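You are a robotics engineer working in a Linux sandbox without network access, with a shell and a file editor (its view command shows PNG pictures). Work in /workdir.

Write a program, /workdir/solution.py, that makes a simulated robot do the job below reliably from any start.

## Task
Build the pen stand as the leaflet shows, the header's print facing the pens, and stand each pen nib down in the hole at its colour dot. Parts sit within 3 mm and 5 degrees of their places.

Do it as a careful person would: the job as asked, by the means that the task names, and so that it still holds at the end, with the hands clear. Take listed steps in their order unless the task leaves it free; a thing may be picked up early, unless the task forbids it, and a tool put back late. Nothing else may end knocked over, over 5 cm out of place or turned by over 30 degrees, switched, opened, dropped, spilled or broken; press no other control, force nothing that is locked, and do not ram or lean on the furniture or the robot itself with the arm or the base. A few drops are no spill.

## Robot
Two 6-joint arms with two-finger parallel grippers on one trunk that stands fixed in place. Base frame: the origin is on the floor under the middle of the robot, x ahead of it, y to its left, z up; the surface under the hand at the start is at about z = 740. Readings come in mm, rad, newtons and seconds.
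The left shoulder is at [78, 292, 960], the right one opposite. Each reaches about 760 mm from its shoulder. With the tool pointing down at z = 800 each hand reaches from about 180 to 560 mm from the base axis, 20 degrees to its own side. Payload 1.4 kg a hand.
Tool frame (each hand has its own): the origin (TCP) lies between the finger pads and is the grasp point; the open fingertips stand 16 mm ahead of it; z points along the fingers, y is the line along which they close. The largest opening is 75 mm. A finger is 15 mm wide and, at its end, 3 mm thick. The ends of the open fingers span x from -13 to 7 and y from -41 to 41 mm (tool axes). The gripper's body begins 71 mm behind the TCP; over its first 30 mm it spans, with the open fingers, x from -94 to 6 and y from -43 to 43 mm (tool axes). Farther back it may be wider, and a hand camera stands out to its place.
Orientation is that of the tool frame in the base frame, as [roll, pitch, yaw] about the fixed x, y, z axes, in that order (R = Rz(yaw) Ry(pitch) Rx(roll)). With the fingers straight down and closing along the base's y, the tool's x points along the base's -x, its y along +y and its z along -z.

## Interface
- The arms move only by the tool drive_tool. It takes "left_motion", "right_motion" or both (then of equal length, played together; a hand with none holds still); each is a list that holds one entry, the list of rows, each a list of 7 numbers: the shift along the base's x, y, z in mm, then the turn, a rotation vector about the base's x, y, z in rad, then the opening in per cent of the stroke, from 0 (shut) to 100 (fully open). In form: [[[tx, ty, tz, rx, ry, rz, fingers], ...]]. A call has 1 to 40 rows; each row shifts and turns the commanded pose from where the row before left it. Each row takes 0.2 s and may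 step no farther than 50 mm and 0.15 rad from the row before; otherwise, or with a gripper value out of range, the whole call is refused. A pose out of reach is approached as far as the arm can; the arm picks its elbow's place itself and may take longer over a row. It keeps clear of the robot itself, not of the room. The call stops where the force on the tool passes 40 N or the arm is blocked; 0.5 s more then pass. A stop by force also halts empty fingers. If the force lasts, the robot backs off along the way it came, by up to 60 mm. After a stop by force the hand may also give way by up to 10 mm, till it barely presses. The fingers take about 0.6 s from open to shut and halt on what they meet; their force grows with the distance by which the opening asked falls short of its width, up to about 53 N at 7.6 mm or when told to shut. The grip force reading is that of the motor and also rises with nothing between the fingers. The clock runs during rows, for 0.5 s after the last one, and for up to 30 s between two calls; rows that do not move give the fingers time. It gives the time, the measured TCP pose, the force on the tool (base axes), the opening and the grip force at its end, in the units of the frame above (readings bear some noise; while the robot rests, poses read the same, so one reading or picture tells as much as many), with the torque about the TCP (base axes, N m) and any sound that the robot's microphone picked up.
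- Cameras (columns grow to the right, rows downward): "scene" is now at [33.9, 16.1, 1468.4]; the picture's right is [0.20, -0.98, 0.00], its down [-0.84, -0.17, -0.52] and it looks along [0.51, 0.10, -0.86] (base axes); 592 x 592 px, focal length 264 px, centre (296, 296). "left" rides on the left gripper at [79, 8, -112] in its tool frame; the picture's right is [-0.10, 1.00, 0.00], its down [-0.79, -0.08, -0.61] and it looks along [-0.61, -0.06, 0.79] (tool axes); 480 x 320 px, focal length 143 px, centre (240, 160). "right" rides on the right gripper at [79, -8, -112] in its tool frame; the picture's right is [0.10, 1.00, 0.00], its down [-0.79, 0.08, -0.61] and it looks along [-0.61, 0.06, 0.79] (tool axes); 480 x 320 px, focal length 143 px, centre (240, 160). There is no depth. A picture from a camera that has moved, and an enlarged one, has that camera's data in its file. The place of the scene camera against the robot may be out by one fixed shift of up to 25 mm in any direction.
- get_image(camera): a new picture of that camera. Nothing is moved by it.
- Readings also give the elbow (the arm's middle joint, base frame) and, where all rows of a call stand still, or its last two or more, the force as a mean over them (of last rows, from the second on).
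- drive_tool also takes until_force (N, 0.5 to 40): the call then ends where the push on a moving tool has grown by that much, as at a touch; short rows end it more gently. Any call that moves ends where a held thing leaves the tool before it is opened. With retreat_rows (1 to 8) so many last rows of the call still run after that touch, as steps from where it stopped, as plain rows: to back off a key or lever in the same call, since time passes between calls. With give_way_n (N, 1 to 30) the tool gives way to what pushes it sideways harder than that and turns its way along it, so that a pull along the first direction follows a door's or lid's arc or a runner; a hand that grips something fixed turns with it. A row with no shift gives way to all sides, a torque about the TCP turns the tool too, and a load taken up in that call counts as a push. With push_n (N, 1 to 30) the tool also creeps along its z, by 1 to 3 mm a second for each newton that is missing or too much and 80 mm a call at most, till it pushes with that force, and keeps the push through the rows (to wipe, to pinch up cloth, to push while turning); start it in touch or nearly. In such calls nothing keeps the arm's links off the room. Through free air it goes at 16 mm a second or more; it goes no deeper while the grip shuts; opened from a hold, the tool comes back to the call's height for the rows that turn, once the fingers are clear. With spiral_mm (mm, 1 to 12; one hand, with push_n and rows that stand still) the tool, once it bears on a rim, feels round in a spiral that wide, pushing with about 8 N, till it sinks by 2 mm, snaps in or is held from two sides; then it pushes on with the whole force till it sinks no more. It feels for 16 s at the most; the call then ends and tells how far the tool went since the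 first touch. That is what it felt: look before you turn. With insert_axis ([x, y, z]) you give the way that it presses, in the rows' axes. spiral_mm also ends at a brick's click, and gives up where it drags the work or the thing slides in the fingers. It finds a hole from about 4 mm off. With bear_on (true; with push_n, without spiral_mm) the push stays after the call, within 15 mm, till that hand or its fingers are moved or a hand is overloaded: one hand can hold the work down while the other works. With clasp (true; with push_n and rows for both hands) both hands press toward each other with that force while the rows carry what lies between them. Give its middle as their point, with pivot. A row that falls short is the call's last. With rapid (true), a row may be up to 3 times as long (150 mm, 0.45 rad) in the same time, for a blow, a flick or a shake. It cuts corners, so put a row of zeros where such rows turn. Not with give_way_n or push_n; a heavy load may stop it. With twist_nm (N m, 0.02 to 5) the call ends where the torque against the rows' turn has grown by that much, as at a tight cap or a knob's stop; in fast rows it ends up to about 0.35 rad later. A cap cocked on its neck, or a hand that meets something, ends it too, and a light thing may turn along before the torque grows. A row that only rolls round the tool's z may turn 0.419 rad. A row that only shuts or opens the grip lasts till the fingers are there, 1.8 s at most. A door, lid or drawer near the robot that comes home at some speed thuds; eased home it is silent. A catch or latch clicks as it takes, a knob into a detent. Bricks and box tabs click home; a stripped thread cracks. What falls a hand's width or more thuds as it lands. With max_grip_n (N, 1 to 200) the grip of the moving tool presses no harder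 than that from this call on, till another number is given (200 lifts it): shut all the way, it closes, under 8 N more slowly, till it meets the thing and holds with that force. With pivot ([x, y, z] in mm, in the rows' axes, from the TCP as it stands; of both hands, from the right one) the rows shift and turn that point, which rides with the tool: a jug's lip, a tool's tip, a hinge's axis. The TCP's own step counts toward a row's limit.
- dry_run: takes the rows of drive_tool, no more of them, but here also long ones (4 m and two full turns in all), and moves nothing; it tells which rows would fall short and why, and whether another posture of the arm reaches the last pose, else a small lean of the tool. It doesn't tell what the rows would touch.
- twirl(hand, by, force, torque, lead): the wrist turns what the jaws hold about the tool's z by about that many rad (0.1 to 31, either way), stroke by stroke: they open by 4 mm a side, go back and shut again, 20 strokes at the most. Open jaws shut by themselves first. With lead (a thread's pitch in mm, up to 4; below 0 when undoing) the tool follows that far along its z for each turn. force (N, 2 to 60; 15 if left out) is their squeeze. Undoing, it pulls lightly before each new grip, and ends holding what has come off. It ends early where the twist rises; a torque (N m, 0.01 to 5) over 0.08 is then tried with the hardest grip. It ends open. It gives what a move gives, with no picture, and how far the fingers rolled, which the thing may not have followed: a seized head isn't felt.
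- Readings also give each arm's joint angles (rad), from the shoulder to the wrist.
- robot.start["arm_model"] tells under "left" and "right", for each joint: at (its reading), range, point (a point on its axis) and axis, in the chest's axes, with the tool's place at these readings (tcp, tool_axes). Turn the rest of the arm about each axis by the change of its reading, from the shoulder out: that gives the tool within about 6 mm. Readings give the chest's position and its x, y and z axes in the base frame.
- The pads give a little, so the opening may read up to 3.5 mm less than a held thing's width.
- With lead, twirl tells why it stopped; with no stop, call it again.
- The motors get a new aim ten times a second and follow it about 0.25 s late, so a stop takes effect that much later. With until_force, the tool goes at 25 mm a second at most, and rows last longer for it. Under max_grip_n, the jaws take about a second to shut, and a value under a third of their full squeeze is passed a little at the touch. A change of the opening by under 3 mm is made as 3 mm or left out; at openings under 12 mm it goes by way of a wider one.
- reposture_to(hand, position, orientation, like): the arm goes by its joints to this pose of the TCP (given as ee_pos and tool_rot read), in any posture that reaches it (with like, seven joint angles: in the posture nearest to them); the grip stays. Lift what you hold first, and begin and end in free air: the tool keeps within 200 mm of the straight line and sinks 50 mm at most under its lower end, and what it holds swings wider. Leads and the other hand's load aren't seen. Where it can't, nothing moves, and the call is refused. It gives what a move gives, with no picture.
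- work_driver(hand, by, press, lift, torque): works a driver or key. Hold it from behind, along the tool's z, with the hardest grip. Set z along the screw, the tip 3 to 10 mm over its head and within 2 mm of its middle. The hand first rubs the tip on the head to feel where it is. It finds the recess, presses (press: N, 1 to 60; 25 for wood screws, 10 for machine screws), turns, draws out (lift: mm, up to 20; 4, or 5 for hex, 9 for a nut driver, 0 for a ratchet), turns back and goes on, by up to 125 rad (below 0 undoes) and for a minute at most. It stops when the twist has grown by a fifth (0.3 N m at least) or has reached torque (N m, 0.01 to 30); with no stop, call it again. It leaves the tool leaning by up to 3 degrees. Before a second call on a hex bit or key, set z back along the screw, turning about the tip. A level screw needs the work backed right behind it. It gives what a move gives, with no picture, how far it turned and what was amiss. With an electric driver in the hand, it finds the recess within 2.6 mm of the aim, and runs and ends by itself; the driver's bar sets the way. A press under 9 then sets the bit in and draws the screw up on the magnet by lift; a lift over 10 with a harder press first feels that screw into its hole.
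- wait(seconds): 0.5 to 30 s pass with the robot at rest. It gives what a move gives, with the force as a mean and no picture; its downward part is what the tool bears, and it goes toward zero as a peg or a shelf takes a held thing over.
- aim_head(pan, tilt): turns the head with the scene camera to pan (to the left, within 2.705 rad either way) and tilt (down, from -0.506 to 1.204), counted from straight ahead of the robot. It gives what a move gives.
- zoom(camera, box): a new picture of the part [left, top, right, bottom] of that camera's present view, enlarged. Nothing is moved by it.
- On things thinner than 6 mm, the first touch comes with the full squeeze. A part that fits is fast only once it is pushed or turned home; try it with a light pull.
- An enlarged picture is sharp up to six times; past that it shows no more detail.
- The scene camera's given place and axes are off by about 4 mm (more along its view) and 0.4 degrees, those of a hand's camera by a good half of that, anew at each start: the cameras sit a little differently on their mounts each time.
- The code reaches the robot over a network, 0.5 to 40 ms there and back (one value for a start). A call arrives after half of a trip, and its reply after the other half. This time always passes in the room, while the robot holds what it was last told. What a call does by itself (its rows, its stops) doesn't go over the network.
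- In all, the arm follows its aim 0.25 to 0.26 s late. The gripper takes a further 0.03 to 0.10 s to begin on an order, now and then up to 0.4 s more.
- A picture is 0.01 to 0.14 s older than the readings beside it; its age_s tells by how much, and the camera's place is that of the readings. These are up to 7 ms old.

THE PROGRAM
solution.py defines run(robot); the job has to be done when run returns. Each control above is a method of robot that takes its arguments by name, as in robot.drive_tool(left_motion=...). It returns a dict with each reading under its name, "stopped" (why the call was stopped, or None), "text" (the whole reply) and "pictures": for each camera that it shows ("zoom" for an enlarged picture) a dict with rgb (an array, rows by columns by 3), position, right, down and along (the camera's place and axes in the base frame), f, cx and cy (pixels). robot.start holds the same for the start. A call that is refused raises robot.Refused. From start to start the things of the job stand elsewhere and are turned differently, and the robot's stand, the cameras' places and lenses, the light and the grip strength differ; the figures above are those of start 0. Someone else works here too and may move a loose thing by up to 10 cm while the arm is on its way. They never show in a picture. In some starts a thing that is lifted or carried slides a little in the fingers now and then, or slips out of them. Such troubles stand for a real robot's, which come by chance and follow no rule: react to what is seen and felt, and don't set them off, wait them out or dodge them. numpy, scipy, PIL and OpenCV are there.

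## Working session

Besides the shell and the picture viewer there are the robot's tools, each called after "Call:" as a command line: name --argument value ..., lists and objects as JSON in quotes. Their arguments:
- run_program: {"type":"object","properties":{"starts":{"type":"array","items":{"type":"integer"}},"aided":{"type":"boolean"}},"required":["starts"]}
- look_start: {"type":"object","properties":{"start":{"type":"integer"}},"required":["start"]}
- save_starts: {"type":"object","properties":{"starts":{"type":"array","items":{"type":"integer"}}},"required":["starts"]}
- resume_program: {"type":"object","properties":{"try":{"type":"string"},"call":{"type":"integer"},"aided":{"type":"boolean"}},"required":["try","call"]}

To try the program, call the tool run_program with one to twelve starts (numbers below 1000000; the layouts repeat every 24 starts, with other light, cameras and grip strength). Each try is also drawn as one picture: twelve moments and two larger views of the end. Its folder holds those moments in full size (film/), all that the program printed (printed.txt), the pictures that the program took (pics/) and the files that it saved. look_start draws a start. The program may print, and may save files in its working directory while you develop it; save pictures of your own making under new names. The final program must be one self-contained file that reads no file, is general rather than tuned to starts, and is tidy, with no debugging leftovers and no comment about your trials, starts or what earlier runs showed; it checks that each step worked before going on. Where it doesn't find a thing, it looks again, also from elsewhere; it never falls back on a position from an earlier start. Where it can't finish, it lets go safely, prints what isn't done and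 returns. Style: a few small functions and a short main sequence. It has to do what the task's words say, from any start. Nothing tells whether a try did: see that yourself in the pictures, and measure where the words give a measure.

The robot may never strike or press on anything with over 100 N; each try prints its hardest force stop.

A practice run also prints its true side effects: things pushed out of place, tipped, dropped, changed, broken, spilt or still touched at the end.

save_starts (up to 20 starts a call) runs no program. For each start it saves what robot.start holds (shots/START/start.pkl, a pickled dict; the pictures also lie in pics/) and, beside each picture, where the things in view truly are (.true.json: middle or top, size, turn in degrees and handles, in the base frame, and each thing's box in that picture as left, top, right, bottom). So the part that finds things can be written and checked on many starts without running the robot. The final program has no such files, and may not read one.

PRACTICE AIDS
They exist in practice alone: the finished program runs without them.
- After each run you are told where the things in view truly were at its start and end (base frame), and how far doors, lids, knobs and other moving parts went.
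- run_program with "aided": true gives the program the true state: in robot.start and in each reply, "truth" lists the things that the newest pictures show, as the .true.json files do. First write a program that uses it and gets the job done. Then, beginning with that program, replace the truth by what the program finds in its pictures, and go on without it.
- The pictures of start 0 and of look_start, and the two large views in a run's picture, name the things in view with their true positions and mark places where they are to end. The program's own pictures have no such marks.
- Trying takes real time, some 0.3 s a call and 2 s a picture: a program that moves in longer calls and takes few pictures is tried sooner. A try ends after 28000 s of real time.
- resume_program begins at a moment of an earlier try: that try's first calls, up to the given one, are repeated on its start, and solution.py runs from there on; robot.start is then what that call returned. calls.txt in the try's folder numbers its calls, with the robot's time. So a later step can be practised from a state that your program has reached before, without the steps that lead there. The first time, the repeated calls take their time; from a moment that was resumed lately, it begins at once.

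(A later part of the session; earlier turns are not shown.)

```bash
cd /workdir; sed -n 1010,1470p solution.py
```

```text
        half = np.minimum((half / whole.size).max(), 0.5) * whole.size
        middle = ((uv.min(0) + uv.max(0)) / 2).clip(half, whole.size - half)
        reply = self.robot.zoom(camera=camera.name, box=[round(v) for v in (*(middle - half), *(middle + half))])
        return View(reply['pictures']['zoom'], camera)


# ---------------------------------------------------------------- choosing grips, viewpoints and places

BACK, WIDE = 45, 24
SLIDES = [pose((0, 0, -8), ry(a)) for a in (-0.12, 0.12)]
Transfer = collections.namedtuple('Transfer', 'ease arm number width before after openings')


def stations(T, grasps, far):
    """The tool's poses round its grips on a thing at T: at them, drawn back from them, and as the thing is lifted to far."""
    return np.stack([T @ grasps, T @ grasps @ back(BACK), up((far - T)[..., 2, 3].mean() / 2) @ T @ grasps, far @ grasps])


def fits(arm, qs, opening, obstacles, own=None, snug=False):
    """Whether the arm has room at each of these joint readings, also from the thing that it grips if that is given.

    Snug fingers may brush what is beside them.
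    """
    floor, least = (TABLE - 3.5, -1.5) if snug else (TABLE - 1.8, 1.9)
    for q in qs:
        fingers, palm, links = arm.solids(q, opening)
        if (fingers[:, :16, 2].min() < floor or gap(fingers, obstacles[1:], 3) < least or gap(palm, obstacles, 8) < 7
                or gap(links[1:], obstacles, 11) < 10 or own is not None and gap(np.concatenate([palm, links[2:]]), own, 7) < 6):
            return False
    return True


def plan_transfer(cell, part, slot):
    """The best way to take a part and put it in a slot, or None. The slot should stay in reach if the part slides in the fingers.

    Before and after are the tool's poses in the part's frame at the two ends; they differ by a turn that doesn't show.
    """
    obstacles, options, arms, choice = cell.obstacles(part), [], cell.arms, part.grips
    ends = [(part.T, up(part.berth.lift) @ part.T), (up(slot.fall) @ slot.T, slot.far())]
    if part.parent in arms:
        arms, choice, ends[0] = [part.parent], [Grip(inv(part.local), 0, part.parent.plan.width)], ends[1]
    grasps, merits, widths = map(np.array, zip(*choice))
    qs = {(arm, k): arm.joints(stations(T, part.turns @ grasps[:, None], far)) for arm in arms for k, (T, far) in enumerate(ends)}
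    for arm in arms:
        ease = np.minimum(slack(qs[arm, 0]).min(0)[:, :, None], slack(qs[arm, 1]).min(0)[:, None])
        travel = np.abs(qs[arm, 0][0][:, :, None] - qs[arm, 1][0][:, None]).sum(-1)
        slid = slack(arm.joints(np.stack([T @ part.turns @ grasps[:, None] @ slide for T in ends[1] for slide in SLIDES]))).min(0)
        worth = np.minimum(ease, 0.25) * np.where(slid > 0.03, 1, 0.4)[:, None]
        score = worth + merits[:, None, None] - 0.015 * travel
        options += [(score[n], worth[n], arm, *n) for n in zip(*np.nonzero(ease > 0.04))]

    @functools.cache
    def play(arm, g, turn, k):
        """By how much the fingers can open at that end."""
        at, own, snug = qs[arm, k][:, g, turn], part.shape.at(ends[k][0]), k == 0 and part.fallen and not part.parent
        extras = (10, WIDE, 50) if fits(arm, at[[0, 2, 3]], widths[g], obstacles, None, snug) else ()
        return max([0, *itertools.takewhile(lambda e: fits(arm, at[:2], min(widths[g] + e, STROKE), obstacles, own, snug), extras)])

    for least, (_, ease, arm, g, i, j) in itertools.product((WIDE, 10), sorted(options, key=lambda option: -option[0])):
        if play(arm, g, j, 1) and play(arm, g, i, 0) >= least:
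            openings = widths[g] + play(arm, g, i, 0), widths[g] + play(arm, g, j, 1)
            return Transfer(ease, arm, g, widths[g], part.turns[i] @ grasps[g], part.turns[j] @ grasps[g], openings)
    return None


def overhang(cell, thing, T):
    """How far a thing in a pose stands out over the table's front edge, at the worst."""
    return cell.front - apply(T, thing.shape.corners)[..., 0].min()


def table_slots(cell, part, obstacles):
    """Places for a part on the table, in the scene camera's sight. The near ones that have much room come first."""
    here, others, ranked = apply(part.T, part.shape.middle), [t for t in cell.things if t is not part], []
    for x, y, rest in itertools.product(range(245, 570, 25), range(-320, 420, 35), part.rests):
        for yaw in np.arange(0, 2 * np.pi / (1 + (len(part.turns) == 2)), np.pi / 4):
            T = flat(x, y, yaw) @ rest
            room = gap(part.shape.at(T), obstacles, 45)
            if room > 12 and overhang(cell, part, T) < 0 and not hidden(cell.eye.T[:3, 3], apply(T, part.guides), others).any():
                ranked.append((norm((x, y) - here[:2]) / 20 - room, len(ranked), Slot(T)))
    return [slot for *_, slot in sorted(ranked)]


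def plan_detour(cell, part):
    """A slot to put a part in meanwhile, from which a new grip takes it to its place."""
    known = [part.berth] * (part.parent in cell.arms) + [part.origin] * (part.fallen and part is not cell.block)
    spare = table_slots(cell, part, cell.obstacles(part)[1:])[:500] if part.fallen or part is cell.block else []
    for slot in known + spare:
        with supposing(cell):
            part.sit(slot)
            onward = plan_transfer(cell, part, part.place)
        if onward and (onward.ease > 0.1 or slot in known) and plan_transfer(cell, part, slot):
            return slot
    raise Trouble(f'no hand can take the {part.name} to its place')


def glide(A, B, turn):
    """Poses on the table from A to B, turning by the given angle."""
    n = 2 + int(max(norm(B[:3, 3] - A[:3, 3]) / 6, abs(turn) / 0.05))
    return np.stack([flat(*(A[:2, 3] + t * (B[:2, 3] - A[:2, 3])), yaw_of(A) + t * turn) for t in np.linspace(0, 1, n)])


def plan_glide(cell, thing, goal):
    """A free way over the table for a thing to a goal, straight or by way of a place to turn at, or None."""
    start, obstacles = thing.T, cell.obstacles(*cell.group(thing))[1:]
    need = min(10, gap(thing.shape.at(start), obstacles) - 1)
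    turn = wrap(yaw_of(goal) - yaw_of(start))
    for turn in [turn] + [turn - np.sign(turn) * 2 * np.pi] * int(abs(turn) > 2):
        ways = [glide(start, goal, turn)]
        for dx, dy in sorted(itertools.product(range(-75, 76, 25), repeat=2), key=norm):
            A, B = (flat(*(start[:2, 3] + goal[:2, 3]) / 2 + (dx, dy), yaw_of(T)) for T in (start, goal))
            ways.append(np.concatenate([glide(start, A, 0), glide(A, B, turn), glide(B, goal, 0)]))
        for way in ways:
            if all(gap(thing.shape.at(T), obstacles, 11) >= need and overhang(cell, thing, T) < 45 for T in [*way[::8], *way]):
                return way
    return None


def plan_stroke(cell, thing, way):
    """The grip that slides a thing farthest along a way, as (arm, grip, how many of its poses), or None."""
    obstacles, options, best = cell.obstacles(*cell.group(thing)), [], None
    for arm in [arm for arm in cell.arms if not arm.load]:
        qs = arm.joints(stations(way[:, None], np.stack([grip.pose for grip in thing.grips]), up(30) @ way[:, None]))
        ease = np.minimum.accumulate(slack(qs).min(0))
        options += [(n / len(way) + min(ease[n - 1, g], 0.2) + thing.grips[g].merit, arm, thing.grips[g], qs[:2, :n, g])
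                    for g, n in enumerate((ease > 0.06).sum(0)) if n > 1]
    for _, arm, grip, qs in sorted(options, key=lambda option: -option[0]):
        owns = (np.concatenate([t.shape.at(T @ inv(thing.T) @ t.T) for t in cell.group(thing)]) for T in way)
        n = next((i for i, own in zip(range(qs.shape[1]), owns) if not fits(arm, qs[:, i], grip.width + WIDE, obstacles, own)), qs.shape[1])
        if n > (best[2] if best else 1):
            best = arm, grip, n
        if n == qs.shape[1]:
            break
    return best


@contextlib.contextmanager
def supposing(cell):
    """Things may be moved about in thought; afterwards they are back where they were."""
    saved = [dict(vars(thing)) for thing in cell.things]
    try:
        yield
    finally:
        for thing, state in zip(cell.things, saved):
            vars(thing).update(state)


def plan_rack(cell):
    """Where the rack should stand for the header to be in reach, as (ease, pose). It is moved as little as will do."""
    rack, here, home, best = cell.rack, cell.rack.T, cell.rack.home, (0, cell.rack.T)
    moves = [flat(home[0, 3] - d, home[1, 3], yaw_of(home) + np.radians(a)) for d in (0, 28) for a in (19, -19)]
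    with supposing(cell):
        for rack.local in [here] + moves:
            if rack.local is here or gap(rack.shape.at(rack.T), cell.obstacles(*cell.group(rack))[1:]) > 8:
                plan = plan_transfer(cell, cell.header, cell.header.place)
                if plan and plan[0] > best[0] + 0.02:
                    best = plan[0], rack.local
                if best[0] > 0.09:
                    break
    return best


def ease_of_building(cell, least):
    """How far from their limits the joints can stay while the parts go into the stand; nought if that is too little."""
    worst = 0.2
    with supposing(cell):
        for part in cell.parts:
            if part.parent is cell.base:
                continue
            if part.parent in cell.arms:
                part.sit(part.berth)
            if part.local is AWAY or part.fallen:
                ease = worst
            elif part is cell.header and part.parent is cell.rack:
                ease, T = plan_rack(cell)
                ease *= 1 if T is cell.rack.local else 0.45
            else:
                ease = (plan_transfer(cell, part, part.place) or [0])[0]
            worst = min(worst, ease)
            if worst < least:
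                return 0
            part.sit(part.place)
    return worst


def plan_base(cell):
    """Where the base should stand for the arms to do it all, as (ease, pose)."""
    base, here, best = cell.base, cell.base.T, (0, None)
    others, fixed = cell.obstacles(*cell.group(base))[1:], cell.obstacles(*cell.group(base), cell.block)[len(ROOM):]

    def cost(T):
        away = norm(T[:2, 3] - here[:2, 3]) / 200 + abs(wrap(yaw_of(T) + 1.5)) * 2 + norm((T[:2, 3] - (400, 40)) / (100, 200))
        return away - gap(base.shape.at(T), fixed, 90) / 60 - 0.6 * (T is here)

    spots = [flat(x, y, np.radians(yaw)) for x in range(320, 481, 20) for y in range(-100, 201, 20) for yaw in range(-102, -65, 9)]
    spots = sorted([here] + [T for T in spots if gap(base.shape.at(T), others) > 12 and overhang(cell, base, T) < 20], key=cost)
    for n, T in enumerate(spots[:300]):
        with supposing(cell):
            base.local = T
            ease = ease_of_building(cell, best[0] + 0.01)
        if ease and (T is here or plan_glide(cell, base, T) is not None):
            best = ease, T
        if best[0] > max(0.15 - 0.002 * n, 0.03):
            break
    return best


def plan_layout(cell):
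    """Where the base should stand, and where the step block should wait if it is in the way."""
    base, block = cell.base, cell.block
    ease, spot = plan_base(cell)
    if ease < 0.05:
        with supposing(cell):
            block.local = AWAY
            better, goal = plan_base(cell)
            way = plan_glide(cell, base, goal) if better > ease + 0.03 else None
        if way is not None:
            swept = np.concatenate([cell.obstacles(block)[1:]] + [base.shape.at(T) for T in way[::-2]])
            for wait in table_slots(cell, block, swept)[:60]:
                with supposing(cell):
                    if plan_transfer(cell, block, wait):
                        block.local, base.local = wait.local, goal
                        if ease_of_building(cell, ease + 0.03):
                            return goal, wait
    if spot is None:
        raise Trouble('there is no place for the base from which the arms reach everything')
    return spot, None


def information(cell, camera, part):
    """What an enlarged picture from a camera would tell of a part's pose against the stand."""
    view = View(cell.lenses[camera.name], camera)
    J = np.vstack([Edges(view, b, cell.scene(), [part, camera]).J for b in [part] + cell.group(cell.base)])
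    H = 4 * J.T @ J + np.linalg.inv(block_diag(spread(1e3, 1e3), spread(3, 0.5)))
    return H[:6, :6] - H[:6, 6:] @ np.linalg.solve(H[6:, 6:], H[6:, :6])


def plan_watch(cell, arm, part, slot):
    """Joint readings from which an arm's camera best sees a part, and how it stands to a slot if the other arm holds it."""
    worker, start, options = arm.other, arm.q, [arm.q]
    stops = [worker.q] + ([worker.joints(slot.T @ inv(part.local))] if slot else [])
    obstacles = np.concatenate([cell.obstacles()] + [solids for q in stops for solids in worker.solids(q, STROKE)])
    target = apply(up(slot.depth) @ slot.T if slot else part.T, part.guides).mean(0)
    turns = np.stack([rz(roll) @ rx(side) @ ry(0.21) for roll in np.linspace(-1.5, 1.5, 7) for side in (-0.5, 0, 0.5)])
    for bearing, slope, distance in itertools.product(np.radians(range(-150, 151, 25)), np.radians((35, 52, 68)), (240, 320)):
        sight = rz(bearing) @ ry(-slope) @ DOWN
        qs = arm.joints(np.stack([pose(target - distance * sight[:, 2] - R @ arm.mount[:3, 3], R) for R in sight @ turns]))
        qs = sorted(qs[slack(qs) > 0.12], key=lambda q: np.abs(q - start).sum())
        options += list(itertools.islice((q for q in qs[:8] if arm.room(q, obstacles) > 38), 1))
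    known = information(cell, cell.eye, part) + information(cell, worker.camera, part) + np.linalg.inv(spread(3, 3))
    levers = [np.hstack([np.eye(3), np.cross(np.eye(3), guide).T])[:2 if slot else 3] for guide in part.guides]

    def blur(q):
        arm.assume(q)
        cov = np.linalg.inv(known + information(cell, arm.camera, part))
        arm.assume(start)
        return max(np.trace(A @ cov @ A.T) for A in levers) * (1 + 0.05 * np.abs(q - start).sum() + 0.4 * (q is not start))

    options = sorted(options[int(arm.room(start, obstacles) < 30):], key=blur)
    return options[:3]


# ---------------------------------------------------------------- moving about and looking

PARKED, LOOKOUT = (170, 480, 1010, 0.87, 0), (290, 200, 1060, -0.2, 0.25)


def posture(arm, x, y, z, yaw, tilt):
    """Joint readings for a pose that is given for the left side."""
    side = -SIGN[arm.hand]
    return arm.joints(pose((x, side * y, z), rz(side * yaw) @ ry(-tilt) @ DOWN))


def go(cell, arm, q, margin=22, polite=False):
    """Take an arm to joint readings by a free way. The other arm makes room if it has to."""
    beside = np.concatenate([*arm.other.solids(arm.other.q, arm.other.width)])
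    obstacles = np.concatenate([cell.obstacles(arm.load), beside])
    for least in (margin, margin / 2)[:1 + polite] if arm.room(q, beside) > 25 else ():
        route = Router(arm, q, obstacles, least).route()
        if route:
            return arm.sweep(route)
    if polite:
        raise Trouble(f'the {arm.name} finds no free way')
    park(cell, arm.other)
    go(cell, arm, q, margin, polite=True)


def park(cell, *arms):
    """Take arms out of the scene camera's view of the table."""
    for arm in arms:
        if np.abs(posture(arm, *PARKED) - arm.q).max() > 0.1:
            go(cell, arm, posture(arm, *PARKED), 30, polite=True)


def watch(cell, arm, part, slot=None):
    """Put a hand's camera where it sees a part well, and the slot that it is to go into."""
    for q in plan_watch(cell, arm, part, slot):
        with contextlib.suppress(Trouble):
            return q is arm.q or go(cell, arm, q, polite=True)


def likeness(view, thing, scene):
    """How well the picture's colour at a thing agrees with the thing's own, from 0 to 1."""
    colour = view.colour(apply(thing.T, thing.shape.spots), scene, thing)
    return np.exp(-(norm(chroma(colour) - chroma(thing.tint)) / 0.14) ** 2)


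def best_pose(cell, thing, view, poses):
    """Try a thing, with what it holds, in each of the poses, and leave it in the one that fits the picture best. Gives a score."""
    group, scene, ranked = cell.group(thing), cell.scene(), []
    for thing.local in poses:
        thing.doubt = spread(0, 0)
        thing.stir(14)
        fit = Fit([view.camera.parent, thing], scene).add(view, *group)
        hits = np.concatenate([e.hits & (view.taken[tuple(e.uv.astype(int).clip(0, view.size - 1).T[::-1])] == 0) for e in fit.sets])
        colour = 0.4 + 0.6 * np.mean([likeness(view, t, scene) for t in group if t.tint is not None] or 1)
        ranked.append((colour * (2 * hits.sum() - len(hits)), colour * hits.sum() / (len(hits) + 8), len(ranked), thing.local))
        fit.undo()
    _, score, _, thing.local = max(ranked)
    return score


def tell_ends(view, pen):
    """Tell a lying pen's nib from its cap by the bands of colour along it: table, nib, grip, barrel, cap, table."""
    def misfit(T):
        bands = np.take((0, 1, 2, 3, 2, 0), np.searchsorted((2, 12.3, 48, 118, 148), apply(inv(T), line)[:, 2]))
        return sum(np.abs(colours[bands == k] - np.median(colours[bands == k], 0)).sum() for k in range(4))

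    line = np.arange(-22, 170, 0.5)[:, None] * Z
    colours = view.sample(view.project(apply(pen.T, line))[None])[0]
    pen.local = pen.local @ min((pose((0, 0, z), rx(a)) @ back(74) for z in range(54, 95) for a in (0, np.pi)), key=misfit)


def locate(cell, thing, camera):
    """Search one camera's view of the table for a thing, and make sure in a close view. Tells whether it is found."""
    def shoot(points):
        view = cell.shoot(camera, points)
        view.discount([t for t in cell.things if t not in cell.group(thing)], (cell.leaflet, cell.header))
        return view

    table, slots = shoot(TABLE_TOP), [thing.berth.T, thing.place.T] if thing.fallen else []
    if camera is cell.eye and cell.backdrop:
        table.discount_old(cell.backdrop)
    if best_pose(cell, thing, table, scan_table(table, cell.group(thing), thing.rests, thing.yaws) + slots) < 0.35:
        return False
    spot = min((thing.T @ inv(rest) for rest in thing.rests), key=lambda T: -T[2, 2])
    poses = [thing.T] + [spot @ turn @ rest for turn in HALF_TURNS for rest in thing.rests]
    close = shoot(corners(*cell.group(thing)))
    score = best_pose(cell, thing, close, poses)
    if thing in cell.pens and thing.T[2, 2] < 0.8:
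        tell_ends(close, thing)
    return score > 0.5


def find(cell, thing):
    """Search the whole table for a thing: with the scene camera, then with the camera of each free hand."""
    for arm in [None] + [arm for arm in cell.arms if not arm.load]:
        thing.local = AWAY
        park(cell, *cell.arms)
        if arm:
            go(cell, arm, posture(arm, *LOOKOUT), 45)
        if locate(cell, thing, arm.camera if arm else cell.eye):
            return park(cell, *cell.arms)
    thing.local = AWAY
    raise Trouble(f'the {thing.name} is not to be seen')


def survey(cell):
    """Find everything, and set the scene camera right by the things' known sizes and the level table."""
    holders = [thing for thing in cell.things if thing.parent is None]
    for thing in holders:
        find(cell, thing)
    holders.remove(cell.leaflet)
    for part in cell.parts:
        if part.parent:
            part.doubt = spread((1, 1, 0.2), np.multiply(part.wobble, 5) + (0, 0, 0.5))
    fit = Fit([cell.head, *holders, *(part for part in cell.parts if part.parent)], cell.things)
    for thing in holders:
        view = cell.shoot(cell.eye, corners(*cell.group(thing)))
        for member in cell.group(thing):
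            fit.add(view, member)
    fit.keep()
    cell.head.doubt, cell.rack.home, cell.backdrop = spread(0, 0), cell.rack.T, cell.shoot(cell.eye, TABLE_TOP)
    cell.front = corners(*cell.things)[:, 0].min() - 15
    cell.backdrop.blank([thing for thing in cell.things if thing is not cell.leaflet])


def calibrate(cell, arm):
    """Find how a hand's camera sits against the fingers, and how far the arm's readings are out."""
    go(cell, arm, posture(arm, *LOOKOUT), 45)
    fingers = list(arm.fingers.values())
    view = cell.shoot(arm.camera, np.vstack([apply(f.T, f.shape.samples[:, :3]) for f in fingers]))
    fit = Fit([arm.camera], []).add(view, *fingers)
    fit.keep()
    things = [t for t in cell.things if t not in (cell.block, cell.leaflet)]
    fit = Fit([arm], cell.scene()).add(cell.shoot(arm.camera, corners(*things, cell.leaflet)), *things)
    if fit.support(*things) < 0.55:
        fit.undo()
        raise Trouble(f'the camera of the {arm.name} does not show the table as expected')
    fit.keep()
    arm.calibrated = True


def measure(cell, arms, *groups, around=None):
    """Measure groups of things, and with them the arms, in new pictures from the scene camera and the hands' cameras.

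    What doesn't agree is searched for more widely, and a view that still doesn't is left out. The first of each group has to show.
    """
    def fit_to(views):
        fit = Fit([*arms, *things], cell.scene())
        for group, view in itertools.product(groups, views):
            fit.add(view, *group)
        return fit, [view for view in views if fit.support(*things, view=view, unseen=0.8) > 0.62]

    things = [thing for group in groups for thing in group]
    views = [cell.shoot(camera, corners(*things) if around is None else around) for camera in [cell.eye] + [arm.camera for arm in arms]]
    for body in (*arms, *things):
        body.stir(1)
    fit, good = fit_to(views)
    suspects = [t for t in things if fit.support(t, unseen=0.8) < 0.52] + [arm for arm, view in zip(arms, views[1:]) if view not in good]
    if suspects:
        fit.undo()
        for body in suspects:
            body.stir(7)
        fit, good = fit_to(views)
    if 0 < len(good) < len(views):
        fit.undo()
        fit, good = fit_to(good)
    missing = [group[0] for group in groups if fit.support(group[0]) < 0.3 or not good]
    if missing:
        fit.undo()
        raise Trouble(f'the {missing[0].name} is not where it was')
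    fit.keep()
    return fit


def inspect(cell, part):
    """See from two sides how a fallen part lies; it may have fallen into its place."""
    arm = min((arm for arm in cell.arms if not arm.load), key=lambda arm: SIGN[arm.hand] * part.T[1, 3])
    watch(cell, arm, part)
    measure(cell, [arm], cell.group(cell.base), [part])
    if max(offset(part.T, part.place.T, part.guides)) < 3:
        part.sit(part.place)
    park(cell, arm)


def confirm(cell, thing):
    """See that a thing is where it is thought to be, and that its parts are still in it."""
    if thing.fallen:
        return inspect(cell, thing)
    fit = measure(cell, [], cell.group(thing))
    for part in cell.group(thing)[1:]:
        if fit.support(part, unseen=0.8) < 0.25:
            part.come_loose(AWAY)


def review(cell):
    """Look at all that stands or lies loose, and search for what is not where it was. What is lost may cover something else."""
    for thing in (thing for thing in cell.things if thing.local is AWAY):
        with contextlib.suppress(Trouble):
            find(cell, thing)
    for thing in (thing for thing in cell.things if thing.parent is None and thing is not cell.leaflet):
```

```bash
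cd /workdir; sed -n 1470,1760p solution.py
```

```text
    for thing in (thing for thing in cell.things if thing.parent is None and thing is not cell.leaflet):
        if thing.local is not AWAY:
            with contextlib.suppress(Trouble):
                confirm(cell, thing)
                continue
        find(cell, thing)
        confirm(cell, thing)


# ---------------------------------------------------------------- gripping and placing

def lower(arm, T):
    """Lower the tool to T; where it meets a rim it lifts and tries again a little to the side. Tells whether it got there."""
    for shift in ((0, 0, 0), (0, 1.5, 0), (0, -1.5, 0), (1.5, 0, 0), (-1.5, 0, 0)):
        if any(shift):
            above = up(arm.T[2, 3] - T[2, 3] + 4) @ T
            arm.trace([above, above @ pose(shift), above @ pose(shift)], SHAKE)
        arm.slide(T @ pose(shift), 3, SHAKE)
        if arm.T[2, 3] - T[2, 3] < 3.2:
            return True
    return False


def surround(cell, arm, thing, grasp, opening):
    """Bring the open fingers round a thing, looking on the way."""
    arm.grip(opening)
    go(cell, arm, arm.joints(thing.T @ grasp @ back(BACK)))
    measure(cell, [arm], cell.group(thing))
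    arm.settle(thing.T @ grasp @ back(14), 2)
    measure(cell, [arm], cell.group(thing), around=apply(thing.T @ grasp, box(*[(-60, 60)] * 3).corners))
    if thing in cell.parts:
        arm.settle(thing.T @ grasp, 1.3, tries=3)
    else:
        arm.settle(thing.T @ grasp @ back(7), 0.8)
        if not lower(arm, up(-1.5) @ thing.T @ grasp):
            raise Trouble(f'the fingers do not get round the rim of the {thing.name}')


def take_hold(cell, arm, thing, grasp, width, opening):
    surround(cell, arm, thing, grasp, opening)
    arm.grip(0)
    if not arm.holds(width):
        arm.grip(opening)
        raise Trouble(f'the fingers missed the {thing.name}')


def let_go(arm, opening):
    """Open a little, so that what was held comes to rest between the fingers; then open wide and draw back."""
    arm.relax()
    arm.load = None
    if opening > arm.width + 8:
        arm.grip(arm.width + 4.5)
    arm.grip(opening)
    arm.slide(arm.T @ back(BACK), 7, SHAKE)


def pick(cell, part, plan):
    """Grip a part and lift it clear of its berth. Should that have to be done again, another grip is preferred."""
    arm, grip, berth = plan.arm, part.grips[plan.number], part.berth
    part.grips[plan.number] = grip._replace(merit=grip.merit - 0.1)
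    take_hold(cell, arm, part, plan.before, plan.width, plan.openings[0])
    berth.parent, berth.local = part.parent, part.local @ plan.before @ inv(plan.after)
    part.parent, part.local, part.doubt, arm.load, arm.plan = arm, inv(plan.after), spread(0, 0), part, plan
    part.loosen((2, 0.7, 2), (0.8, 1.5, 0.8), plan.after)
    for _ in range(2):
        short = berth.lift + offset(berth.T, part.T, part.guides)[1]
        if short > 8:
            arm.settle(up(short) @ arm.T, 4, pace=5, tries=2)
            measure(cell, [arm], [part])


def seat(cell, arm, part, slot):
    """Bring a held part over a slot by sight and lower it in."""
    def tool(height):
        return up(height) @ slot.T @ inv(part.local)

    def check(height):
        measure(cell, cell.arms, *[cell.group(holder) for holder in slot.chain()[1:]], [part])
        return offset(part.T, up(height) @ slot.T, part.guides)

    hover = slot.depth + 4
    for height in (slot.lift, hover, hover):
        part.stir(3)
        check(height)
        for n in range(4):
            arm.settle(tool(hover + 3 * (n == 0)), 1.2 if n == 0 else 0.6, apply(part.local, part.guides), pace=5, tries=3)
            if check(hover)[0] < (3 if not slot.parent else 0.9 if n else 0.5):
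                break
        if all(lower(arm, tool(h)) for h in np.linspace(slot.depth - 7, slot.fall, 1 + slot.depth // 30)):
            arm.slide(tool(slot.fall - 2), 3, SHAKE)
            aside, above = check(0)
            if not slot.parent or aside < 4.5 and above < slot.fall + 2.5:
                return
        arm.slide(tool(hover + 3), 4, SHAKE)
    raise Trouble(f'the {part.name} does not go in')


def deliver(cell, part, slot):
    """Put a part into a slot, with the other hand's camera looking on, and see that it sits there."""
    plan = plan_transfer(cell, part, slot)
    if not plan:
        raise Trouble(f'no hand can take the {part.name} there')
    arm = plan.arm
    if arm.load:
        part.local, arm.plan = inv(plan.after), plan
    else:
        pick(cell, part, plan)
    go(cell, arm, arm.joints(slot.far() @ inv(part.local)))
    watch(cell, arm.other, part, slot)
    seat(cell, arm, part, slot)
    part.sit(slot)
    part.doubt = spread((0.7, 0.7, 1.5), np.multiply(part.wobble, 5) + 0.3) if slot.parent else spread((3, 3, 0.5), (0.5, 0.5, 2))
    let_go(arm, plan.openings[1])
    measure(cell, cell.arms, cell.group(part))
    if slot.parent and max(offset(part.local, slot.local, part.guides)) > 4:
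        part.come_loose(part.T)
        raise Trouble(f'the {part.name} is not home')


# ---------------------------------------------------------------- the steps of the job

def slide(cell, thing, goal):
    """Pinch a thing's rim and slide it over the table, stroke by stroke."""
    marks = rect(0, 0, 150, 150, 0)
    for _ in range(5):
        if offset(thing.T, goal, marks)[0] < 6:
            return
        way = plan_glide(cell, thing, goal)
        stroke = way is not None and plan_stroke(cell, thing, way)
        if not stroke:
            break
        arm, (grasp, _, width), n = stroke
        opening = width + (WIDE if thing is cell.base else 5)
        park(cell, arm.other)
        take_hold(cell, arm, thing, grasp, width, opening)
        arm.trace(way[:n] @ grasp, SHAKE)
        for attempt in range(3):
            thing.local, thing.doubt = level(arm.T @ inv(grasp)), on_table(4, 3) + spread(0.5, 0.3)
            measure(cell, [arm], cell.group(thing))
            if attempt == 2 or n < len(way) or offset(thing.T, goal, marks)[0] < 3:
                break
            arm.slide(level(goal) @ inv(level(thing.T)) @ arm.intended(), 4, SHAKE)
        let_go(arm, opening)
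        thing.local, thing.doubt = level(thing.T), on_table(2, 1)
        measure(cell, [arm], cell.group(thing))
    raise Trouble(f'the {thing.name} cannot be slid to where it is needed')


def arrange(cell):
    """Slide the base to where the arms can do all that is left, having moved the step block if it is in the way."""
    spot, wait = plan_layout(cell)
    if wait:
        deliver(cell, cell.block, wait)
    slide(cell, cell.base, spot)
    cell.arranged = True


def insert(cell, part):
    """Put a part into the stand; by way of another slot if no one grip will do."""
    if part is cell.header and part.parent is cell.rack:
        slide(cell, cell.rack, plan_rack(cell)[1])
    if not plan_transfer(cell, part, part.place):
        deliver(cell, part, plan_detour(cell, part))
    deliver(cell, part, part.place)


def leans(cell):
    """Whether the header, which has play in its slot, has tipped out of the upright."""
    return cell.header.parent is cell.base and offset(cell.header.T, cell.header.place.T, [(0, 0, 120)])[0] > 2.6


def straighten(cell):
    """Nudge a leaning header upright between the fingers, without gripping it."""
    header = cell.header
    for _ in range(2):
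        plan = leans(cell) and plan_transfer(cell, header, header.place)
        if not plan:
            return
        surround(cell, plan.arm, header, plan.before, plan.openings[0])
        plan.arm.grip(plan.width + 4)
        plan.arm.settle(header.place.T @ plan.before, 1, pace=3)
        let_go(plan.arm, plan.openings[1])
        header.sit(header.place)
        header.stir(5)
        measure(cell, [plan.arm], cell.group(cell.base))


def match_pens(cell):
    """Give each pen the hole whose dot has its colour, and put the pens in the leaflet's order: the back row first."""
    park(cell, *cell.arms)
    for holder in (cell.base, cell.tray):
        measure(cell, [], cell.group(holder))
    spots = [(cell.header, (x, -1.5, 126.5), 4) for x in BACK_HOLES] + [(cell.base, (x, -70, 11), 3) for x in FRONT_HOLES]
    spots = [apply(thing.T, np.add(p, [r * np.array([np.cos(a), 0, np.sin(a)]) for a in range(12)])) for thing, p, r in spots]
    caps = [apply(pen.T, [(0, 0, z) for z in range(124, 143, 2)]) for pen in cell.pens]
    dots, tints = ([view.colour(points) for view in [cell.shoot(cell.eye, np.vstack(sets))] for points in sets] for sets in (spots, caps))
    cost = norm(np.array([chroma(c) for c in dots])[:, None] - [chroma(c) for c in tints])
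    order, holes = linear_sum_assignment(cost)[1], [pen.place for pen in cell.pens]
    cell.parts[6:] = cell.pens = [cell.pens[k] for k in order]
    for pen, k, hole in zip(cell.pens, order, holes):
        pen.tint, pen.place = tints[k], hole


def withdraw(cell, arm):
    """Bring a hand out from among the things, with its load if it still has one."""
    arm.relax()
    if arm.load and not arm.holds(arm.plan.width):
        arm.load.come_loose(AWAY)
        arm.load = None
    if not arm.load and arm.opening < 12:
        arm.grip(arm.width + 8)
    if arm.room(arm.q, cell.obstacles(arm.load)) < 8:
        with contextlib.suppress(Trouble):
            arm.slide(up(arm.load.place.depth + 10) @ arm.T if arm.load else arm.T @ back(30), 6, SHAKE)


def take_stock(cell):
    """Clear the view, and learn where everything is."""
    if cell.backdrop:
        for arm in cell.arms:
            withdraw(cell, arm)
        park(cell, *cell.arms)
        review(cell)
    else:
        survey(cell)
    for arm in cell.arms:
        if not arm.calibrated:
            calibrate(cell, arm)


def missing(cell):
    return [part for part in cell.parts if part.parent is not cell.base]


def build(cell):
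    """Do what is left of the job, in the leaflet's order."""
    take_stock(cell)
    if cell.block in missing(cell) and not (cell.arranged and ease_of_building(cell, 0.03)):
        arrange(cell)
    while todo := missing(cell):
        straighten(cell)
        if todo[0].tint is None:
            match_pens(cell)
        else:
            insert(cell, todo[0])
    straighten(cell)
    park(cell, *cell.arms)
    review(cell)


def put_away(cell, arm):
    """Put what a hand holds back where it came from. Failing that, lower it till it meets something and let it go."""
    with contextlib.suppress(Trouble):
        deliver(cell, arm.load, arm.load.berth)
    if arm.load:
        with contextlib.suppress(Trouble):
            while (room := arm.room(arm.q, cell.obstacles(arm.load))) > 2:
                arm.slide(up(-room) @ arm.intended(), 5)
        let_go(arm, arm.width + 10)


def give_up(cell):
    """Empty the hands and take them away."""
    for arm in cell.arms:
        with contextlib.suppress(Trouble, cell.robot.Refused):
            withdraw(cell, arm)
            if arm.load:
                put_away(cell, arm)
            park(cell, arm)
    print('Not done:', ', '.join(part.name for part in missing(cell)) or 'the last check')


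def run(robot):
    cell = Cell(robot)
    attempts = collections.Counter()
    while attempts[len(missing(cell))] < 6:
        attempts[len(missing(cell))] += 1
        try:
            build(cell)
            if not missing(cell) and not leans(cell):
                return print('The pen stand is built and filled.')
        except (Trouble, robot.Refused) as trouble:
            print(f'Taking stock, as {trouble}.')
    give_up(cell)
```

```bash
cd /workdir; ls shots | tr '\n' ' '; ls runs | tr '\n' ' ' | tail -c 1500
```

```text
0 1 10 11 12 13 14 15 16 17 18 19 2 20 21 22 23 3 4 5 6 7 8 9 002_start1 004_start0 005_start0 006_start0 006_start22 007_start0 007_start22 008_start0 008_start14 008_start16 008_start22 009_start22 010_start14 011_start17 012_start1 012_start12 012_start16 013_start1 013_start12 013_start16 014_start1 014_start12 014_start16 014_start23 015_start1 015_start12 015_start16 015_start17 015_start23 016_start1 017_start24 017_start25 017_start26 017_start27 017_start28 017_start29 017_start30 017_start31 017_start32 017_start33 017_start34 017_start35 018_start0 019_start36 019_start37 019_start38 019_start39 019_start40 019_start41 019_start42 019_start43 019_start44 019_start45 019_start46 019_start47 020_start40 021_start40 022_start42 023_start0 023_start1 023_start10 023_start11 023_start2 023_start3 023_start4 023_start5 023_start6 023_start7 023_start8 023_start9 024_start0 025_start0 026_start48 026_start49 026_start50 026_start51 026_start52 026_start53 026_start54 026_start55 026_start56 026_start57 026_start58 026_start59 027_start42 027_start50 027_start57 027_start60 027_start63 027_start71 027_start72 027_start76 027_start78 027_start8 027_start81 027_start83 
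```

```bash
cd /workdir; cat src/dbg.py src/log.py; grep -n "#DBG" src/*.py | cut -c1-220; cat /tmp/ed.py; cat /tmp/t13.py
```

```text
def draw(view, fit=None, bodies=(), scene=(), s=2):
    im = cv2.resize(view.rgb[..., ::-1].astype(np.uint8), None, fx=s, fy=s, interpolation=cv2.INTER_CUBIC)
    def pt(u): return tuple(int(v) for v in np.round(((u + .5) * s - .5) * 16).clip(-1e5, 1e5))
    for e in (fit.sets if fit else []):
        if e.view is view:
            for u, t, h in zip(e.uv, e.tangent, e.hits):
                cv2.line(im, pt(u - t), pt(u + t), (0, 255, 0) if h else (0, 0, 255), 1, cv2.LINE_AA, 4)
    for b in bodies:
        e = Edges(view, b, scene)
        for u, t in zip(e.uv, e.tangent): cv2.line(im, pt(u - t), pt(u + t), (0, 255, 255), 1, cv2.LINE_AA, 4)
    return im
def draw_solids(im, view, bodies, s=2):
    for b in bodies:
        for so in b.shape.solids:
            W = apply(b.T, so.corners)
            if apply(inv(view.camera.T), W)[:, 2].min() < 5: continue
            cv2.polylines(im, [cv2.convexHull((((view.project(W) + .5) * s - .5)).astype(np.int32))], True, (255, 0, 255), 1)
    return im
def p6(T): return np.round(np.r_[T[:3, 3], np.degrees(rotvec(T[:3, :3]))], 2)
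np.set_printoptions(suppress=True, linewidth=200, precision=2)
import json, pickle, time
def true_things(st):
    T={}
    for c in ('scene','left','right'):
        for t in json.load(open(f'/workdir/shots/{st%24}/pics/000_{c}.true.json'))['things']: T[(t['name'],tuple(t['centre']))]=t
    return [T[k] for k in sorted(T)]
def true_pose(st,n): return [flat(*t['centre'][:2],np.radians(t['yaw'])) for t in true_things(st) if n in t['name']][0]
def load_pic(f):
    p=json.load(open(f[:-4]+'.json')); p['rgb']=cv2.imread(f)[...,::-1]; return p
_LOG=[]
def log(*a):
    with open('log.txt','a') as f: print(*a,file=f)
_N=[0]
def snap(cell, fit):
    views=list({id(e.view):e.view for e in fit.sets}.values()); ims=[draw(v,fit,s=1) for v in views]
    ims=[cv2.resize(i,(i.shape[1]*400//i.shape[0],400),interpolation=cv2.INTER_AREA if i.shape[0]>400 else cv2.INTER_CUBIC) for i in ims]
    _N[0]+=1; cv2.imwrite('look%03d.jpg'%_N[0],np.hstack(ims),[cv2.IMWRITE_JPEG_QUALITY,88])
    bodies=list({id(e.body):e.body for e in fit.sets}.values())
    log('  look',_N[0],' '.join('%s:%s'%(b.name.replace(' ','')[:6],'/'.join('%d'%(100*fit.support(b,view=v,unseen=.8)) for v in views)) for b in bodies),'all','/'.join('%d'%(100*fit.support(*bodies,view=v,unseen=.8)) for v in views),'z %.1f'%norm(fit.z))
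RESUME=None
POST=None
DROPS={}
SEED=0
def sabotage(cell, arm, part, slot):
    i=cell.parts.index(part); rng=np.random.default_rng(int(abs(cell.robot.start['left_ee_pos'][0]*1000+cell.robot.start['right_ee_pos'][1]*77777))+i+SEED)
    k=rng.uniform(0,0.8)
    if rng.uniform()>=DROPS.get(i,0) or getattr(part,'dropped',0) or slot is not part.place: return
    part.dropped=1
    beside = np.concatenate([*arm.other.solids(arm.other.q, arm.other.width)])
    route=Router(arm, arm.joints(slot.far() @ inv(part.local)), np.concatenate([cell.obstacles(arm.load), beside]), 20).route() or [arm.q]
    pts=[arm.q]+route; L=np.cumsum([0]+[norm((b-a)*LEVERS) for a,b in zip(pts,pts[1:])]); s=k*L[-1]
    q=np.array([np.interp(s,L,[p[j] for p in pts]) for j in range(6)])
    arm.sweep([p for p,l in zip(pts[1:],L[1:]) if l<s]+[q]); log('SABOTAGE',part.name,p6(part.T))
    w=arm.width; arm.grip(w+10); arm.grip(0)
    raise Trouble('test drop')
class Counting:
    def __init__(s,r):
        s.r,s.n,s.Refused,s.start,s.t=r,0,r.Refused,r.start,0
        if RESUME:
            s.state=pickle.loads(__import__('base64').b64decode(RESUME)); s.n=s.state['n']; s.start=s.state['start']; _N[0]=s.state['N']
        s.key=None
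    def __getattr__(s,k):
        f=getattr(s.r,k)
        def g(**kw):
            out=f(**kw); s.n+=1; s.t=out.get('time',s.t); return out
        return g
def _bodies(cell): return cell.things+cell.arms+[a.camera for a in cell.arms]+[cell.head]
_KEYS=('local','doubt','bias','aim','trim','q','width','opening','home','calibrated','reading','mount','tint','fallen','dropped')
def checkpoint(cell):
    B=_bodies(cell); idx=lambda b: None if b is None else [i for i,x in enumerate(B) if x is b][0]
    st=cell.robot.start; st={k:v for k,v in st.items() if k!='truth'}; st['pictures']={c:dict(p,rgb=np.zeros_like(p['rgb'])) for c,p in st['pictures'].items()}
    S=dict(front=cell.front,backdrop=(cell.backdrop.f,cell.backdrop.c,cv2.imencode('.png',cell.backdrop.rgb.clip(0,255).astype(np.uint8))[1]),n=cell.robot.n,N=_N[0],start=st,order=[idx(p) for p in cell.pens],plans=[a.plan and tuple(a.plan._replace(arm=None)) for a in cell.arms],
           bodies=[dict({k:getattr(b,k) for k in _KEYS if hasattr(b,k)},parent=idx(b.parent)) for b in B])
    pickle.dump(S,open('ck%04d.pkl'%cell.robot.n,'wb')); log('CHECKPOINT',cell.robot.n,'t',cell.robot.t)
def restore(cell):
    if not RESUME: return
    S=cell.robot.state; B=_bodies(cell)
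    holes=[p.place for p in cell.pens]
    cell.parts[6:]=cell.pens=[B[i] for i in S['order']]
    for p,h in zip(cell.pens,holes): p.place=h
    for b,d in zip(B,S['bodies']):
        if d.get('fallen'): b.come_loose(AWAY)
        if b in cell.parts and d['parent']==0: b.sit(b.place)
        for k,v in d.items():
            if k in _KEYS+('parent',): setattr(b,k,(None if v is None else B[v]) if k=='parent' else v)
        if b.parent in cell.arms and b in cell.parts: b.parent.load=b
    for a,p in zip(cell.arms,S.get('plans',[None]*2)): a.plan=p and Transfer(*p)._replace(arm=a)
    for a in cell.arms: a.assume(a.q)
    cell.front=S.get('front',220); cell.arranged=True; cell.backdrop=View(cell.lenses['scene'],cell.eye); cell.backdrop.rgb[:]=-255
    if 'backdrop' in S: cell.backdrop.f,cell.backdrop.c,b=S['backdrop']; cell.backdrop.rgb=cv2.imdecode(b,1).astype(np.float32); cell.backdrop.rgb[cell.backdrop.rgb.sum(2)==0]=-255
    if POST: exec(POST, globals(), dict(cell=cell))
def parked_now(cell, n):
    cell.robot.n=n
    for a in cell.arms:
        a.read(cell.robot.r.start); a.aim=fk(a.hand,posture(a,*PARKED)); a.opening=a.width; a.trim=np.zeros(6)
src/arm.py:161:            log('    settle', self.hand, p6(inv(T) @ self.T), round(error, 1), np.degrees(self.trim))  #DBG
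src/job.py:12:        log('    lower', shift, p6(inv(T) @ arm.T), round(arm.T[2, 3] - T[2, 3], 1))  #DBG
src/job.py:31:    log('   at grasp', p6(inv(thing.T @ grasp) @ arm.T))  #DBG
src/job.py:37:    log('   width', thing.name, arm.width)  #DBG
src/job.py:56:    log('PICK', part.name, arm.hand, round(plan.ease, 2), p6(plan.before), plan.openings)  #DBG
src/job.py:67:            log('   in hand', p6(part.local @ plan.after), arm.width)  #DBG
src/job.py:77:        log('   part off', height, p6(inv(up(height) @ slot.T) @ part.T), 'in hand', p6(part.local @ arm.plan.after))  #DBG
src/job.py:107:    sabotage(cell, arm, part, slot)  #DBG
src/job.py:115:    log('SEATED', part.name, p6(inv(slot.local) @ part.local))  #DBG
src/job.py:135:        log('STROKE', thing.name, arm.hand, p6(grasp), n, len(way), p6(way[n - 1]))  #DBG
src/job.py:142:            log('   slid', p6(inv(way[n - 1]) @ thing.T))  #DBG
src/job.py:182:        log('STRAIGHTEN', plan.arm.hand, p6(inv(header.place.local) @ header.local), p6(plan.before), plan.openings)  #DBG
src/job.py:190:        log('   now', p6(inv(header.place.local) @ header.local))  #DBG
src/job.py:202:    log('dots', np.round(dots).tolist(), 'caps', np.round(tints).tolist())  #DBG
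src/job.py:205:    log('order', order, cost.round(2).tolist())  #DBG
src/job.py:248:        checkpoint(cell)  #DBG
src/job.py:254:    checkpoint(cell)  #DBG
src/job.py:258:    log('END', *(f'\n   {p.name} {p6(inv(p.place.local) @ p.local)}' for p in cell.parts))  #DBG
src/job.py:284:    robot = Counting(robot)  #DBG
src/job.py:286:    restore(cell)  #DBG
src/job.py:296:            log('TROUBLE', trouble, 'call', robot.n)  #DBG
src/plan.py:176:                log('   no plan for', part.name)  #DBG
src/plan.py:197:        log('   layout', p6(T), round(ease, 2))  #DBG
src/plan.py:257:    log('   watch', len(options), [round(blur(q) ** 0.5, 3) for q in options[:3]], options[0] is start)  #DBG
src/see.py:20:        log('   route', arm.hand, route and len(route), least, round(arm.room(arm.q, obstacles)), round(arm.room(q, obstacles)))  #DBG
src/see.py:61:    log('find', thing.name, view.camera.name, np.round(sorted(r[:2] for r in ranked)[::-1][:4], 2).tolist(), p6(thing.T))  #DBG
src/see.py:73:    log('   ends', [round(min(misfit(pose((0, 0, z), rx(a)) @ back(74)) for z in range(54, 95))) for a in (0, np.pi)])  #DBG
src/see.py:126:    log('survey', p6(cell.head.T), np.round([fit.support(t) for t in cell.things], 2))  #DBG
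src/see.py:138:    snap(cell, fit); log('mount', p6(inv(arm.mount) @ arm.camera.local))  #DBG
src/see.py:142:    snap(cell, fit)  #DBG
src/see.py:148:    log('bias', arm.hand, np.degrees(arm.bias[:6]), arm.bias[6:])  #DBG
src/see.py:160:        snap(cell, fit)  #DBG
src/see.py:170:        log('   SUSPECTS', [b.name for b in suspects])  #DBG
src/see.py:176:        log('   DROPPED', [v.camera.name for v in views if v not in good])  #DBG
src/see.py:192:    log('FALLEN', part.name, p6(part.T), apply(part.T, part.shape.middle))  #DBG
src/see.py:204:        log('   review', part.name, round(fit.support(part, unseen=0.8), 2))  #DBG
import re
def sub(f, *pairs):
    p=f'/workdir/src/{f}.py'; s=open(p).read()
    for a,b in zip(pairs[::2],pairs[1::2]):
        assert s.count(a)==1,(f,s.count(a),a)
        s=s.replace(a,b)
    open(p,'w').write(s)
def cut(f, start, end, new):
    p=f'/workdir/src/{f}.py'; s=open(p).read()
    i=s.index(start); j=s.index(end,i) if end else len(s)
    open(p,'w').write(s[:i]+new+s[j:])
import glob,re,sys,numpy as np
np.set_printoptions(suppress=True,precision=1,linewidth=200)
for d in sorted(sum((glob.glob(f'runs/{r}_start*') for r in sys.argv[1:]),[])):
    out=[];name=None;prev=None
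    for l in open(d+'/log.txt'):
        if l.startswith('PICK'): name=l[5:l.index('[')]; prev=np.zeros(6); k=0
        m=re.search(r'in hand \[([^\]]*)\]',l)
        if m:
            v=np.array(m.group(1).split(),float); dv=v-prev; 
            if np.linalg.norm(dv[:3])>2.4 or np.linalg.norm(dv[3:])>2.2: out.append(f'   {name} #{k} {l.strip()[:11]} {dv}')
            prev=v;k+=1
        if 'left the tool' in l: out.append(f'   {name} #{k} SLIP')
    print(d); print('\n'.join(out))
```

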